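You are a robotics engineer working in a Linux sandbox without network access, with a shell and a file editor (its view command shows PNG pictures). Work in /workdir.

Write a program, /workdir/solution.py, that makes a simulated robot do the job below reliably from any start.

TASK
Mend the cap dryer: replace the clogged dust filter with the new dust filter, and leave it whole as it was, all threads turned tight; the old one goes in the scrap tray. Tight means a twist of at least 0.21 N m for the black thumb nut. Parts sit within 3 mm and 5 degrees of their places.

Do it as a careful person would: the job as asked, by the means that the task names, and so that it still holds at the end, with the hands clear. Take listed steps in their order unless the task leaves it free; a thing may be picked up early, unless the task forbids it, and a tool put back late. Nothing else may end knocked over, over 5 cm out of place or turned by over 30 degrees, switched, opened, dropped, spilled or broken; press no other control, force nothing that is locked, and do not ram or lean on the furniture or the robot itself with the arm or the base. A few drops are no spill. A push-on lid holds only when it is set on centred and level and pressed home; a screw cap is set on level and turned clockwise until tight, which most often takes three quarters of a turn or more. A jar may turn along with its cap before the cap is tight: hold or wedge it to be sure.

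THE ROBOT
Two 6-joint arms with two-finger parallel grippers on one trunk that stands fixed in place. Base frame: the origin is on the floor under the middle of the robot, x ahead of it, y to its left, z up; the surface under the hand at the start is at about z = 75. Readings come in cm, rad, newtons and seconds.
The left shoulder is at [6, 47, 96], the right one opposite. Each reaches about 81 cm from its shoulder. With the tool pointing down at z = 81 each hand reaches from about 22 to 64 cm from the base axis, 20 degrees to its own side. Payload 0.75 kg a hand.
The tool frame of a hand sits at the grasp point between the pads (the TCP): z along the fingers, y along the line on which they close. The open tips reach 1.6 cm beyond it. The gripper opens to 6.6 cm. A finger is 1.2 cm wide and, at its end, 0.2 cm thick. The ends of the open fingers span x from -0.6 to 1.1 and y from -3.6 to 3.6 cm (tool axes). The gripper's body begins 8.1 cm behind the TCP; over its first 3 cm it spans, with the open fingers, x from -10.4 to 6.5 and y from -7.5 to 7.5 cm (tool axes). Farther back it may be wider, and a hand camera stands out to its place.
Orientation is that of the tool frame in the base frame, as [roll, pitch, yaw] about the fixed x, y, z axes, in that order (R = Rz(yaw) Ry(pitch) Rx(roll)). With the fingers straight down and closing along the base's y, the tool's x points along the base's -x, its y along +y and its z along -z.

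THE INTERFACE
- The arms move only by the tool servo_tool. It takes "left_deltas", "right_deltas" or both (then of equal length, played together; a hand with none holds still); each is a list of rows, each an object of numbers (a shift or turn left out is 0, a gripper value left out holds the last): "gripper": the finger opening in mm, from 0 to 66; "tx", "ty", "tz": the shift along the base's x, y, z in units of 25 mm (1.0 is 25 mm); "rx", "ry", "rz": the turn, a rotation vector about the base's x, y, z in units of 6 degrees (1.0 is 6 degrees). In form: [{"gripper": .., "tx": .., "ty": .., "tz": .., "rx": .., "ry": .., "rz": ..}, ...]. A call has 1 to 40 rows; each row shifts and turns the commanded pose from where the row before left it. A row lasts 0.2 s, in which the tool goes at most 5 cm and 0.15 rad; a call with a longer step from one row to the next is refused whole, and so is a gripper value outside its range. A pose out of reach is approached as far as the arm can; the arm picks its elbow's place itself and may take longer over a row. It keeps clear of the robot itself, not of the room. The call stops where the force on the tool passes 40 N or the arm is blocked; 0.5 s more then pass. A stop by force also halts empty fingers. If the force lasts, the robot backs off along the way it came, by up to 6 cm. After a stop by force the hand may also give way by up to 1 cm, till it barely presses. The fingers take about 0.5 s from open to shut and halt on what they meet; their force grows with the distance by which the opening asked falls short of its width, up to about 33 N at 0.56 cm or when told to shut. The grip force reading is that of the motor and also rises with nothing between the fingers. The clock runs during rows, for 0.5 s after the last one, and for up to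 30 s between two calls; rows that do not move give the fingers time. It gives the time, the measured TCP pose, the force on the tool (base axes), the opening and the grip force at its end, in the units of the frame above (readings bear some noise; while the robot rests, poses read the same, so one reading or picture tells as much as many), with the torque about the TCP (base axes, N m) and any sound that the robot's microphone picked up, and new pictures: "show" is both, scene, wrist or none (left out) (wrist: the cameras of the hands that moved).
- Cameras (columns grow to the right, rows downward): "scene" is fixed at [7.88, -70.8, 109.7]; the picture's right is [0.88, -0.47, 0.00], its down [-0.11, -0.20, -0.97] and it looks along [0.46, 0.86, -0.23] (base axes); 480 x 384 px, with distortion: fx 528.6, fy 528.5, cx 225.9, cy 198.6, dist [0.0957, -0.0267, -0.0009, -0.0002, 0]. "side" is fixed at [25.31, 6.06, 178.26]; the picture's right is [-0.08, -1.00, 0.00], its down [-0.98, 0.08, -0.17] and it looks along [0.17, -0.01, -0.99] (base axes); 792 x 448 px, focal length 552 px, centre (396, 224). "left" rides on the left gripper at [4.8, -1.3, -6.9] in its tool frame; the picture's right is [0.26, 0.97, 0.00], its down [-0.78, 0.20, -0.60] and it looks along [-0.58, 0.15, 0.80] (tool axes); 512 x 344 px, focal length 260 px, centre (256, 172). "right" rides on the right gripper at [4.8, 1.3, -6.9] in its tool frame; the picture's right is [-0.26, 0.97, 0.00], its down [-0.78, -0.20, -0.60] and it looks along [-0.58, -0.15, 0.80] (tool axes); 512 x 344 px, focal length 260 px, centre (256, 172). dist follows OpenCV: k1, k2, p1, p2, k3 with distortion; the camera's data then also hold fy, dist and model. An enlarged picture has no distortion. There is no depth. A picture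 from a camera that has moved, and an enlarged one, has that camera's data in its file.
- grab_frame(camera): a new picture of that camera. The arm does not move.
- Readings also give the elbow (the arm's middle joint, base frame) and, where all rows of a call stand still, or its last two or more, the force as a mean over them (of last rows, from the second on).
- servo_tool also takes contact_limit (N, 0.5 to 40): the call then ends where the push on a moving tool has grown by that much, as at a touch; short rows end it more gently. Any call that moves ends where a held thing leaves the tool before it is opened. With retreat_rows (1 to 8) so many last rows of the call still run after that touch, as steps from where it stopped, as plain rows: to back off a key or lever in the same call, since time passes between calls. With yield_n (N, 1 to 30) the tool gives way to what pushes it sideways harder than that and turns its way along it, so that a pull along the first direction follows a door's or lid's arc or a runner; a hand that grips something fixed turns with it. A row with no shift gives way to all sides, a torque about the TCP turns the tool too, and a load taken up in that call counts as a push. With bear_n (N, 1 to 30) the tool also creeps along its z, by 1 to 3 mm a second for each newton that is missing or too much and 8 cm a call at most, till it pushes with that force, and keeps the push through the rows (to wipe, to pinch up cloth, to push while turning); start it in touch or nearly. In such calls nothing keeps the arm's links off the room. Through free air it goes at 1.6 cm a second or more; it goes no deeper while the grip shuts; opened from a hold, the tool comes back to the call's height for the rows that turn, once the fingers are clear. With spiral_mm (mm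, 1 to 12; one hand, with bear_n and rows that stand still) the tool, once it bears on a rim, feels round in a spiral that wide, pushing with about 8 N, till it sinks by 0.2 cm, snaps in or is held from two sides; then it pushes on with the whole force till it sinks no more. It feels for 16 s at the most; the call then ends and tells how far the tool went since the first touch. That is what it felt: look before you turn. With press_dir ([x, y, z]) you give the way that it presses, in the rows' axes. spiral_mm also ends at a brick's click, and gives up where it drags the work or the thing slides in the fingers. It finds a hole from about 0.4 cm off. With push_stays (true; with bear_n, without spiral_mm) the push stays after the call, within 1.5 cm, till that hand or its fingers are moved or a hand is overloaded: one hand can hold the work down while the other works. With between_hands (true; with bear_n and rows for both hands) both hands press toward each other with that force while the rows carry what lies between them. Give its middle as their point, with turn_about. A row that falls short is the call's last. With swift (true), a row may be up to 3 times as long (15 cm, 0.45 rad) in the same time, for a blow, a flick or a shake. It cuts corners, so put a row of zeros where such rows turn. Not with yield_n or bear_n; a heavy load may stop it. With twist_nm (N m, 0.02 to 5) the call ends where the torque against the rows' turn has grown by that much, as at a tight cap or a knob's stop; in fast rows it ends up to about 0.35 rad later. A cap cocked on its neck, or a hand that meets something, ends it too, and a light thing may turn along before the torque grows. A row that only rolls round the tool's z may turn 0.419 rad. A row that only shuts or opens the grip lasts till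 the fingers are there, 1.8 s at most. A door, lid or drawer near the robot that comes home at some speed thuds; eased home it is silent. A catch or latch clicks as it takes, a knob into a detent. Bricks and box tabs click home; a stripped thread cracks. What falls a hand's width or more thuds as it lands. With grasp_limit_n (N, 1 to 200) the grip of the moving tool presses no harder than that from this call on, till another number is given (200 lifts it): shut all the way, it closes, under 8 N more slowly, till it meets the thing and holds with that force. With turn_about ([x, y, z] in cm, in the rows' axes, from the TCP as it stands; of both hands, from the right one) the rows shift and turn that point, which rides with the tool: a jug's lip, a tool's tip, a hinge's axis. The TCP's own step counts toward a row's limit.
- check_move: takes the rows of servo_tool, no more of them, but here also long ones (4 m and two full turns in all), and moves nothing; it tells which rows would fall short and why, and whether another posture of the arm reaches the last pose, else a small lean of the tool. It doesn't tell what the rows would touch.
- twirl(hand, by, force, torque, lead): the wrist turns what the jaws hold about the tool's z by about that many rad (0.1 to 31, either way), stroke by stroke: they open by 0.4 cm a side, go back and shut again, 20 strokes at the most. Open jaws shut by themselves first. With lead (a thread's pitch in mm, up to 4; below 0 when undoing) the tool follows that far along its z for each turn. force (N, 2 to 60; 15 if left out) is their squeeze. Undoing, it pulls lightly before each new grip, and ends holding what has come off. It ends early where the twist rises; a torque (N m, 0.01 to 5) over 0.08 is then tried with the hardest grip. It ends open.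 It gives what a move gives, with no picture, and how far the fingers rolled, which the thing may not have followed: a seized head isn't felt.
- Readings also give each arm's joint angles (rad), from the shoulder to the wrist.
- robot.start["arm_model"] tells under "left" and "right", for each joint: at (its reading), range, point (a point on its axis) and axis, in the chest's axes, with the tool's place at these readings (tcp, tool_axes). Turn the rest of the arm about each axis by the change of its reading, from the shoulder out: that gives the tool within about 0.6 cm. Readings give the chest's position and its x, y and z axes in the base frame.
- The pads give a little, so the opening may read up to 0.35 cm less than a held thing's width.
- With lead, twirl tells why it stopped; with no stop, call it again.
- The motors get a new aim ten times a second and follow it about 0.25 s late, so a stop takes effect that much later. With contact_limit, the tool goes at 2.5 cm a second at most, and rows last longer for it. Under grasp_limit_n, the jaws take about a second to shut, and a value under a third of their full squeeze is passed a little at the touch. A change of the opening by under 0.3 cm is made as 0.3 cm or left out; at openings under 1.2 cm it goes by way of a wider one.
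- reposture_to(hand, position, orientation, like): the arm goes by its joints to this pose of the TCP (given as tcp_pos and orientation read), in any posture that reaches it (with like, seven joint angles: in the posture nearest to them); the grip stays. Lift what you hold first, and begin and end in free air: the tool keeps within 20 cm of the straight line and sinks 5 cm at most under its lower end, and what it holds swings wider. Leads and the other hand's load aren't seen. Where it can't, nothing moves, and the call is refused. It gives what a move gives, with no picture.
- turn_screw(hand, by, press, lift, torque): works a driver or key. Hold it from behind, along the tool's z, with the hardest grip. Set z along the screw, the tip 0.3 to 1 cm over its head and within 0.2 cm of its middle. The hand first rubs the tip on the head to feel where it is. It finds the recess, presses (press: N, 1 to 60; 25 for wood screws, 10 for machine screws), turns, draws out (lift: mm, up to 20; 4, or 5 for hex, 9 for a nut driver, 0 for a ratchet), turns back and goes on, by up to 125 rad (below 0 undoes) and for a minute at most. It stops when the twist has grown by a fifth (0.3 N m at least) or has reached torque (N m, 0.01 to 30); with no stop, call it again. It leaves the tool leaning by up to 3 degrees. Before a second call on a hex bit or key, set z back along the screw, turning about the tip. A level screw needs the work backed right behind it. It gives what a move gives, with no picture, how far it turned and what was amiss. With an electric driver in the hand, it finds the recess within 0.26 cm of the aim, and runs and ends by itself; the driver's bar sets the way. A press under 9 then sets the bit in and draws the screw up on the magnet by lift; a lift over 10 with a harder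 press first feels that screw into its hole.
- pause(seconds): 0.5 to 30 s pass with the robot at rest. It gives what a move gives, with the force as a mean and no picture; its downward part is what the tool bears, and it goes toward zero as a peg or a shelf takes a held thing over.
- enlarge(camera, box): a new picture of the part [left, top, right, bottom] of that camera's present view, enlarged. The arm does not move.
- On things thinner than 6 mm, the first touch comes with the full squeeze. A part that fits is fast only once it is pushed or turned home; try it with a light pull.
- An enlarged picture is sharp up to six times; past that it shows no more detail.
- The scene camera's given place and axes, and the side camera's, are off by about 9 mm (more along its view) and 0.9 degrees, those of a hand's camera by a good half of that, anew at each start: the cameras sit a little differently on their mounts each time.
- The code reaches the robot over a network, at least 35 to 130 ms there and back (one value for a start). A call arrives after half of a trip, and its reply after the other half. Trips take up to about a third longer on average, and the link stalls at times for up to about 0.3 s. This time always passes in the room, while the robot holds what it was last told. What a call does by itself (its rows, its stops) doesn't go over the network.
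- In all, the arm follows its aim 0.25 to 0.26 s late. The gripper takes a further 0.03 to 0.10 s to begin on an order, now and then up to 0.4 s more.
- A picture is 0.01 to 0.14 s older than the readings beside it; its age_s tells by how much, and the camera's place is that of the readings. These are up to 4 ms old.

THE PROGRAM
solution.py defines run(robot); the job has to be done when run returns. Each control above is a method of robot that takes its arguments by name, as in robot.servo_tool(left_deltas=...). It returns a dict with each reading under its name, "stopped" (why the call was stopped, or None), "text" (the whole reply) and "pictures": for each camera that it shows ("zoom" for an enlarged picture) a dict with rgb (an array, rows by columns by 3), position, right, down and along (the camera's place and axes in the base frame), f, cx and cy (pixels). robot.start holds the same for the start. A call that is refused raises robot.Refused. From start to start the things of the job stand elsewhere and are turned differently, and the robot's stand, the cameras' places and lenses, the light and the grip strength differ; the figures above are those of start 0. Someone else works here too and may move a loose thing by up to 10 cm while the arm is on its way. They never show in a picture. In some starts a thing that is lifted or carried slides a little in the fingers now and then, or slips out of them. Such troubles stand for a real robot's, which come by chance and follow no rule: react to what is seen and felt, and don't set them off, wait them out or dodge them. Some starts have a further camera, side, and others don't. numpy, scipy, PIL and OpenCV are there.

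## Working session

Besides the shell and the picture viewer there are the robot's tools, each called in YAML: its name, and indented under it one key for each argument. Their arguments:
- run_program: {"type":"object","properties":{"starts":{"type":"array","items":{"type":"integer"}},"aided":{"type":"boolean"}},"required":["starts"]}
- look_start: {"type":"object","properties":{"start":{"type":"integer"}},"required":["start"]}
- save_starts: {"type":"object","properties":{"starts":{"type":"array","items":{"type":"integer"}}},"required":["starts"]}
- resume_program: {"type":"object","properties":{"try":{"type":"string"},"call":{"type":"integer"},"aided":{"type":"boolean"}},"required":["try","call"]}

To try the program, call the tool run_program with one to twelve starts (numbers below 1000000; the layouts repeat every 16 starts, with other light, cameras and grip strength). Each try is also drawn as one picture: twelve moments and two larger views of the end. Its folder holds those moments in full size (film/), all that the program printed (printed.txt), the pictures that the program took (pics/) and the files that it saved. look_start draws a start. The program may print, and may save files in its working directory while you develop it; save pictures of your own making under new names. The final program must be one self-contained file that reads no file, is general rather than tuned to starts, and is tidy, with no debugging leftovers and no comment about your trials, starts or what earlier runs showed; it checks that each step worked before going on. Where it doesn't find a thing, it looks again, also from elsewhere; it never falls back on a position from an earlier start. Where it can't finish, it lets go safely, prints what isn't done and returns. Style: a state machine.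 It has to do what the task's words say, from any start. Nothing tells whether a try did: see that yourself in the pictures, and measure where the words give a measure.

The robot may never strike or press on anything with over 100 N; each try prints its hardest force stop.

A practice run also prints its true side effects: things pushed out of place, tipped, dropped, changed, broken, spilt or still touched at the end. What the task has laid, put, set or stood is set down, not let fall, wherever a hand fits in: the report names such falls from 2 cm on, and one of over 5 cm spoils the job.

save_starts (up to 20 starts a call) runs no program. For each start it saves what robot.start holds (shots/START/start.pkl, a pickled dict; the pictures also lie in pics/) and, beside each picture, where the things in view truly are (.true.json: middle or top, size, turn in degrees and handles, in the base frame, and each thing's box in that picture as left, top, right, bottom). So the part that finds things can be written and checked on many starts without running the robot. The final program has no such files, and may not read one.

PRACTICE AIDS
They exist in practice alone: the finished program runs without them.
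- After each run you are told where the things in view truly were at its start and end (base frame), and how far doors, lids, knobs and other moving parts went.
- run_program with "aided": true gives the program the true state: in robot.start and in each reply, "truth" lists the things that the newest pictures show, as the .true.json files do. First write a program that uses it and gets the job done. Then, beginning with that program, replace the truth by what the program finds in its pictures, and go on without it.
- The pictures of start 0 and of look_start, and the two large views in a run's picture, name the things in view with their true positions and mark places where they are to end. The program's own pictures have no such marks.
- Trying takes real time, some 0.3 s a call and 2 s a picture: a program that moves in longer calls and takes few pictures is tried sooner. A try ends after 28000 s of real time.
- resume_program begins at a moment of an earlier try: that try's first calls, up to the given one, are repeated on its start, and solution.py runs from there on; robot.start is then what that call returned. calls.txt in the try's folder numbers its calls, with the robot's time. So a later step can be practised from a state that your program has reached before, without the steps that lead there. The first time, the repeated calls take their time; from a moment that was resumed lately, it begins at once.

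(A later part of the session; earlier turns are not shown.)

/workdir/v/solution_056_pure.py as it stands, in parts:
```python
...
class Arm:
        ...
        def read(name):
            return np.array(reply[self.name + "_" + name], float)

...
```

View /workdir/runs/056_start271/film.png

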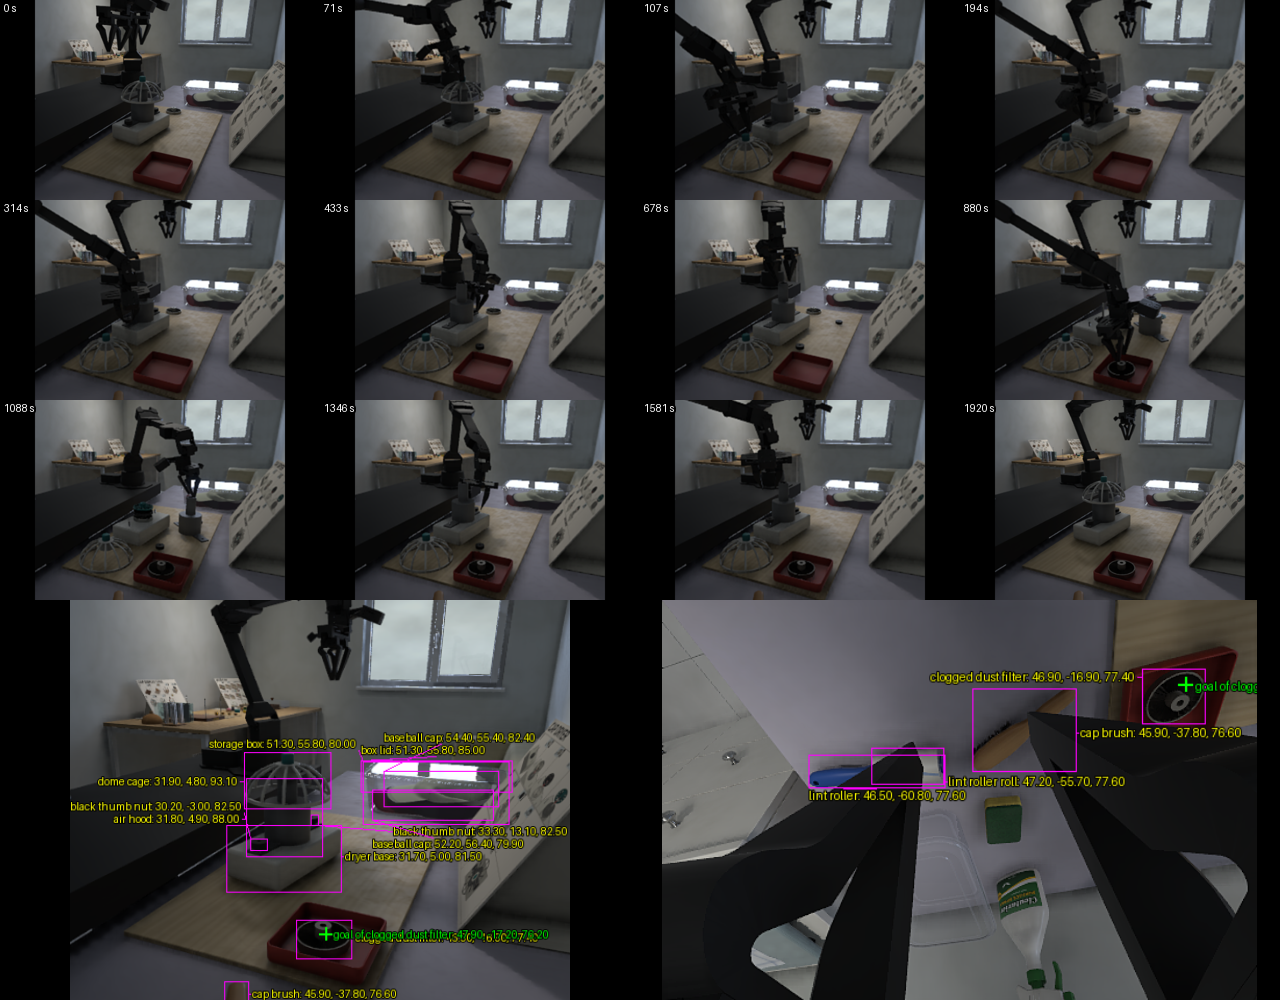

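```bash
cd /workdir; cat solution.py | head -20; cp v/solution_056_pure.py solution.py; cmp v/solution_056_pure.py solution.py && echo same; wc -l solution.py; python3 -c "import ast;ast.parse(open('solution.py').read());print('parses')"; grep -nE "open\(|pickle|np\.load|imread|imwrite|truth|\.json" solution.py | head; ls v | tail -8
```

```text
def run(robot):
    for reply in (robot.start, robot.grab_frame(camera="scene")):
        for thing in reply.get("truth", []):
            if any(word in thing["name"] for word in ("dryer base", "hood", "cage", "nut", "filter")):
                print({k: v for k, v in thing.items() if k in ("name", "centre", "yaw")})
same
2256 solution.py
parses
src_046
src_047
src_048
src_049
src_051
src_054
src_056
true_tools.pkl
```

```bash
cd /workdir; sed -n 1,80p solution.py; echo ......; grep -niE "start [0-9]|trial|earlier run|debug|todo|fixme|xxx|seed" solution.py | head -20; echo ......; grep -n "print(" solution.py; ls; ls -dlt --time-style=full-iso tries/* 2>/dev/null | head -30
```

```text
"""Mend the cap dryer: strip it, scrap the clogged dust filter, fit the new one and build it up again.

Lengths are in cm and angles in rad. Everything is found by fitting models of the parts to the edges in the
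hand cameras' pictures; the same pictures correct the arms' joint readings. The job runs as a state machine.
"""
import enum
import math

import cv2
import numpy as np
from numpy.linalg import inv
from scipy.spatial.transform import Rotation


class Trouble(Exception):
    """A step can't go on as it is."""


# ---------------------------------------------------------------- poses

UP = np.array([0.0, 0.0, 1.0])
STILL = np.zeros(6)


def shift(x=0.0, y=0.0, z=0.0):
    """The pose, or array of poses, that shifts by x, y and z."""
    offset = np.stack(np.broadcast_arrays(x, y, z), axis=-1)
    T = np.zeros(offset.shape[:-1] + (4, 4)) + np.eye(4)
    T[..., :3, 3] = offset
    return T


def spin(axis, angle):
    """The pose, or array of poses, that turns about the axis "x", "y" or "z"."""
    k = "xyz".index(axis)
    i, j = (k + 1) % 3, (k + 2) % 3
    T = np.zeros(np.shape(angle) + (4, 4)) + np.eye(4)
    T[..., i, i] = T[..., j, j] = np.cos(angle)
    T[..., j, i], T[..., i, j] = np.sin(angle), -np.sin(angle)
    return T


def pose(position, rotation):
    T = shift(*position)
    T[:3, :3] = rotation
    return T


def upright(x, y, z, yaw=0.0):
    return shift(x, y, z) @ spin("z", yaw)


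def apply(T, points):
    points = np.asarray(points, float)
    if points.ndim == 1:
        return T[..., :3, :3] @ points + T[..., :3, 3]
    return points @ np.swapaxes(T[..., :3, :3], -1, -2) + T[..., None, :3, 3]


def nudged(T, twist):
    """T shifted by twist[:3] and turned about its own origin by twist[3:], both in the outer axes."""
    return pose(T[:3, 3] + twist[:3], cv2.Rodrigues(np.array(twist[3:], float))[0] @ T[:3, :3])


def twist_between(A, B):
    return np.r_[B[:3, 3] - A[:3, 3], Rotation.from_matrix(B[:3, :3] @ A[:3, :3].T).as_rotvec()]


def yaw_of(T):
    return np.arctan2(T[..., 1, 0], T[..., 0, 0])


def tilt_of(T):
    return math.acos(min(1.0, max(-1.0, T[2, 2])))


def wrap(angle, period=2 * math.pi):
    return (angle + period / 2) % period - period / 2


......
......
2227:        print("Stopped, because %s. Not done: %s." % (self.last_trouble, "; ".join(left)))
2247:        print("The new dust filter is in, the dryer is whole with both nuts tight, and the old filter is in the tray.")
dev
pics
runs
shots
solution.py
src
src_old
start0
tools
v
```

```bash
cd /workdir; wc -l src/*; ls tools; grep -nE "^(def|class) |^    def " solution.py | wc -l; tail -330 solution.py
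```

```text
   106 src/a_math.py
   191 src/b_solids.py
   236 src/c_vision.py
    76 src/d_hand.py
    66 src/e_chain.py
   197 src/f_arm.py
    80 src/g_belief.py
   184 src/h_parts.py
   316 src/i_plan.py
   786 src/j_job.py
  2238 total
__pycache__
build.py
joints.py
lg.sh
lint.py
mont.py
plot.py
sub.py
summ.py
trace.py
257
        arm, part = self.arm, self.part
        arm.grip(part.gape)
        arm.go(shift(z=part.top - part.grip + 1.0) @ arm.T, 0.5)

    def release(self):
        part, arm = self.part, self.arm
        part.site, part.pose = self.site, arm.T @ self.hold
        self.let_go()
        arm.go(self.planner.above(arm, arm.T, 2.0, part.gape), 1.5)
        view = arm.look()
        if part.site is not Site.DRYER:
            self.observe(1.5, view)
            if part.site is Site.TRAY:
                self.find_tray([view], self.bench.tray, 12.0)
                part.site = self.bench.site_at(part.pose)
        elif not (self.sight_dryer(view, 1.5, but=part) and self.find_on_seat(view, part)):
            raise Trouble("the %s doesn't show on its seat" % part.name)
        elif part.site is Site.ASTRAY:
            part.leeway += 0.03
            self.note("the %s doesn't sit right" % part.name)
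        return State.CHOOSE

    # ------------------------------------------------------------ states: the nuts

    def stroke_pose(self, roll=0.0, rise=0.0):
        """The tool round the nut, rolled from mid-stroke and raised by so much."""
        return shift(z=rise) @ self.bench.pose_of(self.part) @ self.stroke @ spin("z", roll)

    def straddle(self):
        """Bring the open fingers round the nut."""
        arm, self.stroke = self.planner.strokes(self.part, self.arm)
        self.use(arm)
        self.travel(self.planner.above(arm, self.stroke_pose(), 4.0, NUT_GAPE), NUT_GAPE)
        self.observe(3.0)
        arm.go(self.planner.above(arm, self.stroke_pose(), 1.8, NUT_GAPE), 1.0)
        self.observe(1.0)
        arm.align(self.stroke_pose(rise=1.3), 0.2, 2)
        arm.descend(self.stroke_pose(rise=0.2))
        self.part.wound, self.stops, self.anchor, self.droop = False, 0, None, 0.2
        self.home = self.bench.dryer @ inv(self.creep)

    def see_nut(self):
        """Look where the strokes have left the dryer, and how high the nut stands on its stud."""
        nut, bench, view = self.part, self.bench, self.arm.look()
        self.belief.loosen(0.2, 0.02)
        seen = self.sight_dryer(view, 1.2, but=nut)
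        spread = spread_of(0.12, 0.12, 0.15, 0.01, 0.01, 0.01)
        fit = locate(view, nut.solids, bench.pose_of(nut), spread, bench.screens(nut))[0]
        if not (seen and fit.holds(0.4, 15)):
            raise Trouble("the %s doesn't show on its stud" % nut.name)
        nut.seen_at((inv(bench.dryer) @ fit.T)[2, 3])
        self.creep = inv(self.home) @ bench.dryer

    def centre_on_nut(self, roll, play=0.0):
        """Stand round the nut, and give that pose. Within play the hand keeps to its first place.

        The strokes draw the nut onto the hand's axis, so a hand that always followed would walk off with the dryer.
        """
        for _ in range(2):
            self.see_nut()
            tool = self.stroke_pose(roll)
            self.anchor = self.stroke_pose() if self.anchor is None else self.anchor
            back = (self.anchor - self.stroke_pose())[:2, 3]
            tool = shift(*back * min(1.0, play / max(norm(back), 0.01))) @ tool
            miss = self.arm.miss(tool)
            if not play or norm(miss[:3]) > 0.3 or norm(miss[3:]) > 0.05:
                self.arm.align(tool, 0.1, 3)
            if norm(miss[3:]) < 0.2:
                break
        return tool

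    def wind(self, sweep, count=4, force=LIGHT_GRIP, play=0.4, keep_hold=False):
        """Give the nut some strokes, clockwise if sweep is positive. Gives whether they all ran."""
        nut, tool = self.part, self.centre_on_nut(-sweep / 2, play)
        aim = shift(z=0.5 * self.droop - 0.3 if keep_hold else self.droop) @ tool   # to lift, it is gripped low
        stopped = self.arm.strokes(aim, count, sweep, NUT_GAPE, force, keep_hold)
        nut.wound, self.stops = True, self.stops + 1 if stopped else 0
        if self.stops > 2:
            raise Trouble(stopped)
        if stopped:
            self.arm.grip(NUT_GAPE)
        if sweep < 0 or not stopped:   # in doubt the nut counts as looser
            nut.turns_out -= count * sweep / SWEEP / 8
        if not (stopped or keep_hold):
            self.droop = np.clip(self.droop + 0.5 * self.arm.miss(tool)[2], -0.2, 0.6)
        return not stopped

    def leave_nut(self):
        self.see_nut()
        self.arm.align(self.stroke_pose(), 0.2, 1)
        self.arm.go(self.stroke_pose(rise=1.5), 0.5)

    def way_home(self):
        return ((self.home - self.bench.dryer) @ self.part.seat)[:3, 3] * (1, 1, 0)

    def has_crept(self):
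        """Whether the nut's end of the dryer is far from home, while the nut is fit to draw it by."""
        nut = self.part
        holds = nut.turns_out > 0.5 and (nut.turns_out < 4.0 or nut.rise < 0.28)
        return norm(self.way_home()) > 2.0 and holds and self.hauls < 3

    def haul_back(self):
        nut, arm = self.part, self.arm
        self.hauls += 1
        for _ in range(4):
            tool, way = self.centre_on_nut(0.0), self.way_home()
            # a little upwards, as a dryer that is pressed down takes its board along
            goal = shift(*unit(way) * min(norm(way) - 0.3, 1.6) + 0.5 * UP) @ tool
            if norm(way) < 1.1 or not np.isfinite(arm.chain.strain(arm.chain.solve(goal))):
                break
            arm.grip(0.0, 2 * LIGHT_GRIP)
            start = arm.T
            arm.pull(goal, 3)
            arm.feel_slack()
            arm.go(shift(z=(start - arm.T)[2, 3]) @ arm.T, 0.5)
            arm.grip(NUT_GAPE)
            self.belief.dragged(nut.seat[0, 3], (arm.T - start)[:3, 3] * (1, 1, 0))
        self.leave_nut()
        return State.CHOOSE

    def unscrew(self):
        nut = self.part
        self.straddle()
        if nut.rise < 0.1 or nut.tight:
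            self.wind(-SWEEP / 2, 3, FIRM_GRIP, 0.0)
        nut.tight, start = False, nut.turns_out
        while nut.turns_out < Nut.thread_turns - (0.9 if nut.rise > 0.27 else -2.0):
            if nut.turns_out > start + 3 and nut.rise < 0.1:
                raise Trouble("the %s doesn't seem to turn" % nut.name)
            self.wind(-SWEEP)
            if self.has_crept():
                return State.HAUL_BACK
        return State.DRAW_OFF

    def draw_off(self):
        """One more stroke, and a try to lift the nut: once it is loose, a new grip could knock it off its stud."""
        nut, arm, bench = self.part, self.arm, self.bench
        if nut.turns_out > Nut.thread_turns + 5:
            nut.turns_out = Nut.thread_turns - 1.0
            raise Trouble("the %s doesn't come off" % nut.name)
        if not self.wind(-SWEEP, 1, play=0.3, keep_hold=True):
            return State.DRAW_OFF
        if arm.miss(self.stroke_pose(-SWEEP / 2))[2] < -0.45:   # it would slip out of so high a grip
            return self.swing_back()
        arm.grip(0.0, 2 * LIGHT_GRIP)
        if abs(arm.opening - nut.width) > 0.45:
            raise Trouble("the fingers missed the %s" % nut.name)
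        start, self.hold = arm.T, inv(arm.T) @ bench.pose_of(nut)
        if not self.comes_off():
            return self.swing_back()
        nut.lies_at(Site.HAND, bench.pose_of(nut))
        self.site, self.taker = Site.BOARD, arm
        arm.grip(0.0)
        arm.go(shift(z=bench.lift_from(nut, nut.pose, Site.DRYER)) @ start, 0.5)
        self.inspect_hold()
        return State.CARRY

    def swing_back(self):
        self.arm.play([STILL] + [self.arm.roll(SWEEP / 2)] * 2, NUT_GAPE)
        return State.DRAW_OFF

    def comes_off(self):
        """Lift the held nut a little. If it is caught on its stud, lower it again."""
        arm, start = self.arm, self.arm.T
        self.belief.loosen(0.2, 0.02)
        for rise in (1.2, 2.3):
            arm.pull(shift(z=rise) @ start, 2)
            if self.dryer_hangs():
                arm.feel_slack()
                arm.go(start, 0.5)
                return False
        return True

    def dryer_hangs(self):
        """Whether the lifted nut has taken its end of the dryer along."""
        nut, dryer, view = self.part, self.bench.dryer, self.arm.look()
        solids, others = self.bench.dryer_model(but=nut)
        others = [other for other in others if other.solids is not nut.solids]
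        others.append(Placed(nut.solids, self.arm.T @ self.hold))
        far, rise = -math.copysign(BASE.half[0], nut.seat[0, 3]), (others[-1].T - dryer @ nut.seat)[2, 3]
        spread = self.belief.prediction(self.arm)[1] + spread_of(0.3, 0.3, 0.1, 0.01, 0.01, 0.03)
        tilts = spin("y", np.array([0.0, 0.5, 0.9]) * rise / (far - nut.seat[0, 3]))
        fit = max((locate(view, solids, T, spread, others)[0] for T in dryer @ shift(far) @ tilts @ shift(-far)),
                  key=lambda fit: fit.merit)
        if not fit.holds(0.4) or self.arm.force[2] < -10.0:
            return self.arm.force[2] < -7.0
        return ((fit.T - dryer) @ nut.seat)[2, 3] > 0.45 * rise

    def screw(self):
        nut = self.part
        self.straddle()
        if not nut.threaded:
            nut.threaded = True
            for count in (1, 3):
                self.wind(SWEEP, count, play=0.0)
        while nut.turns_out > 0.5:
            if nut.rise > Nut.pitch * nut.turns_out + 0.35:
                return self.start_nut_anew()
            if self.has_crept():
                return State.HAUL_BACK
            if not self.wind(SWEEP) and nut.turns_out < 1:
                break
        return State.TIGHTEN

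    def start_nut_anew(self):
        nut = self.part
        self.note("the %s doesn't run down its stud" % nut.name)
        nut.turns_out, nut.tight = min(nut.rise / Nut.pitch, Nut.thread_turns) - 1.0, True
        self.steps.insert(0, (nut, Site.BOARD))
        self.leave_nut()
        return State.CHOOSE

    def wrench(self):
        """Grip the nut hard and turn it in small steps till it is tight.

        Gives the highest twist of the first steps: in the later ones, the leaning fingers strain against the stud.
        """
        arm = self.arm
        self.centre_on_nut(-SWEEP / 2)
        arm.play([arm.roll(0.06)] * 2)
        friction, twists = max(arm.twist, 0.03), [0.0]
        arm.grip(0.0)
        while len(twists) < 14 and twists[-1] < TIGHT_AIM and arm.opening > Nut.width - 0.15:
            if arm.play([arm.roll(0.05)]):
                break
            twists.append(arm.twist - friction)
        arm.grip(NUT_GAPE)
        return max(twists[:9])

    def tighten(self):
        """Wrench the nut till it has twice proved tight; strokes on a tight nut would drag the dryer along."""
        nut, twists, before = self.part, [0.0], self.bench.dryer
        for _ in range(16):
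            twists.append(self.wrench())
            if sorted(twists)[-2] > TIGHT + 0.07 or abs(twist_between(before, self.bench.dryer)[5]) > 0.12:
                break
            if twists[-1] < 0.08 and nut.rise > 0.25:
                self.wind(SWEEP)
        self.see_nut()
        if nut.rise > 0.35:
            return self.start_nut_anew()
        self.leave_nut()
        if max(twists) < TIGHT + 0.03:
            raise Trouble("the %s isn't tight yet" % nut.name)
        nut.tight = True
        return State.CHOOSE

    # ------------------------------------------------------------ states: when something has gone wrong

    def recover(self):
        part, arm = self.part, self.arm
        if self.bench.board is None:
            return State.SURVEY
        if part.site is Site.HAND:
            part.pose = arm.T @ self.hold
            if abs(arm.opening - part.width) < 0.45:
                return State.BACK_OFF
            part.site = Site.ASTRAY
        arm.grip(max(arm.opening, part.gape))
        arm.move(self.planner.above(arm, arm.T, part.top - part.grip + 2.0, part.gape), 0.5)
        return State.SEARCH

    def back_off(self):
        """Raise the held part for another try. Now and then it is put on the board first, to be gripped anew."""
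        part, arm, bench, start = self.part, self.arm, self.bench, self.arm.T
        off = (part.pose - bench.dryer @ part.seat)[:3, 3]
        if isinstance(part, Nut) and norm(off[:2]) < 1.5 and off[2] < 1.0 and not self.comes_off():
            self.site = Site.DRYER
            return State.RELEASE
        rise = bench.lift_from(part, part.pose, Site.DRYER) if norm(off[:2]) < 1.5 else 1.5
        arm.go(shift(z=min(rise, max(1.0, BOARD_TOP + part.clear - part.pose[2, 3]))) @ start, 0.5)
        if self.troubles % 3 == 0:
            self.site = Site.BOARD
        self.inspect_hold()
        return State.CARRY

    def search(self):
        part, bench, used = self.part, self.bench, []
        last = bench.pose_of(part)
        for k, (x, y, height, radius) in enumerate(SEARCHES):
            spot = shift(x, y) @ last
            if bench.margin_at(spot[:3, 3]) < -4.0:
                continue
            height = max(height, last[2, 3] - BOARD_TOP + part.top + 14)
            view = self.look_from_above(spot[:2, 3], height, used if k < 3 else [], either_arm=True)
            seen = self.sight_dryer(view, 11.0, Hood.turns, but=part)
            self.find_bulky_parts(view)
            if seen and part.site in (Site.DRYER, Site.ASTRAY) and self.find_on_seat(view, part, (0.0, 1.5)):
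                return State.CHOOSE
            for level in () if part.threaded and k < 2 else (BOARD_TOP, BOARD_TOP + BASE_TOP):
                fit = self.find_loose(view, part, levelled(spot, level), radius)
                if fit:
                    self.find_tray([view], bench.tray, 12.0)
                    part.lies_at(bench.site_at(fit.T), fit.T)
                    return State.CHOOSE
        self.last_trouble = "the %s can't be found" % part.name
        return State.GIVE_UP

    def give_up(self):
        left = ["%s to the %s" % (part.name, site.name.lower()) for part, site in self.steps]
        print("Stopped, because %s. Not done: %s." % (self.last_trouble, "; ".join(left)))
        try:
            if self.part.site is Site.HAND:
                self.site, self.taker = Site.BOARD, self.arm
                self.carry()
                self.arm.descend(shift(z=0.8) @ self.target @ inv(self.hold))
        except (Trouble, self.robot.Refused):
            pass
        try:
            if self.part.site is Site.HAND:
                for _ in range(3):
                    self.arm.press_down(2.0)
                self.part.site, self.part.pose = Site.ASTRAY, self.arm.T @ self.hold
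            self.let_go()
            self.rest()
        except (Trouble, self.robot.Refused):
            pass
        return State.END

    def finish(self):
        print("The new dust filter is in, the dryer is whole with both nuts tight, and the old filter is in the tray.")
        try:
            self.rest()
        except (Trouble, self.robot.Refused):
            pass
        return State.END


def run(robot):
    Job(robot).run()
```

```bash
cd /workdir; ls -dlt --time-style=full-iso runs/* | head -32; ls runs | sed 's/.*_start//' | sort -n | uniq | tail -5
```

```text
drwxr-xr-x 4 agent agent  4096 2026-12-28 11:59:40.034180866 +0000 runs/056_start272
drwxr-xr-x 4 agent agent  4096 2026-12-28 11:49:36.130207987 +0000 runs/056_start274
drwxr-xr-x 4 agent agent  4096 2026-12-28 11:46:44.190215708 +0000 runs/056_start267
drwxr-xr-x 4 agent agent  4096 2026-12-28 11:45:10.734219905 +0000 runs/056_start270
drwxr-xr-x 4 agent agent  4096 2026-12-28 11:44:04.294222889 +0000 runs/056_start264
drwxr-xr-x 4 agent agent  4096 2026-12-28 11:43:31.470224363 +0000 runs/056_start275
drwxr-xr-x 4 agent agent  4096 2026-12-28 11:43:18.592949855 +0000 runs/056_start266
drwxr-xr-x 4 agent agent  4096 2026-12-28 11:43:04.682225566 +0000 runs/056_start265
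drwxr-xr-x 4 agent agent  4096 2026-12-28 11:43:04.666225567 +0000 runs/056_start273
drwxr-xr-x 4 agent agent  4096 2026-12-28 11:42:47.866226321 +0000 runs/056_start268
drwxr-xr-x 4 agent agent  4096 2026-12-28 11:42:41.582226603 +0000 runs/056_start271
drwxr-xr-x 4 agent agent  4096 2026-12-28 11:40:55.606231363 +0000 runs/056_start269
drwxr-xr-x 4 agent agent 20480 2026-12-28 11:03:34.126332025 +0000 runs/055_start256
drwxr-xr-x 4 agent agent 20480 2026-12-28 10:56:29.946351074 +0000 runs/055_start262
drwxr-xr-x 4 agent agent 20480 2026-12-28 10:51:02.382365785 +0000 runs/055_start252
drwxr-xr-x 4 agent agent  4096 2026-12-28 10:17:25.258456372 +0000 runs/054_start256
drwxr-xr-x 4 agent agent  4096 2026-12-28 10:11:56.042471156 +0000 runs/054_start262
drwxr-xr-x 4 agent agent  4096 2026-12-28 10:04:48.554906534 +0000 runs/054_start252
drwxr-xr-x 4 agent agent  4096 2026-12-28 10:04:41.686490663 +0000 runs/054_start257
drwxr-xr-x 4 agent agent  4096 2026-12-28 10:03:54.622492777 +0000 runs/054_start259
drwxr-xr-x 4 agent agent  4096 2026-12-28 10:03:54.526492781 +0000 runs/054_start255
drwxr-xr-x 4 agent agent  4096 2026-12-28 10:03:41.606493361 +0000 runs/054_start254
drwxr-xr-x 4 agent agent  4096 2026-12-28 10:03:39.678493448 +0000 runs/054_start261
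drwxr-xr-x 4 agent agent  4096 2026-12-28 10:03:21.506494264 +0000 runs/054_start263
drwxr-xr-x 4 agent agent  4096 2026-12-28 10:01:52.822498246 +0000 runs/054_start258
drwxr-xr-x 4 agent agent  4096 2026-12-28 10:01:10.646500141 +0000 runs/054_start260
drwxr-xr-x 4 agent agent  4096 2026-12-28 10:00:39.886501522 +0000 runs/054_start253
drwxr-xr-x 4 agent agent  4096 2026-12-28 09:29:08.202586475 +0000 runs/053_start237
drwxr-xr-x 4 agent agent 20480 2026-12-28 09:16:09.518621445 +0000 runs/052_start246
drwxr-xr-x 4 agent agent 20480 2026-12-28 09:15:24.402623471 +0000 runs/052_start242
drwxr-xr-x 4 agent agent 20480 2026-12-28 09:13:16.990629193 +0000 runs/052_start235
drwxr-xr-x 4 agent agent 20480 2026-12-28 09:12:07.502632314 +0000 runs/052_start233
271
272
273
274
275
```

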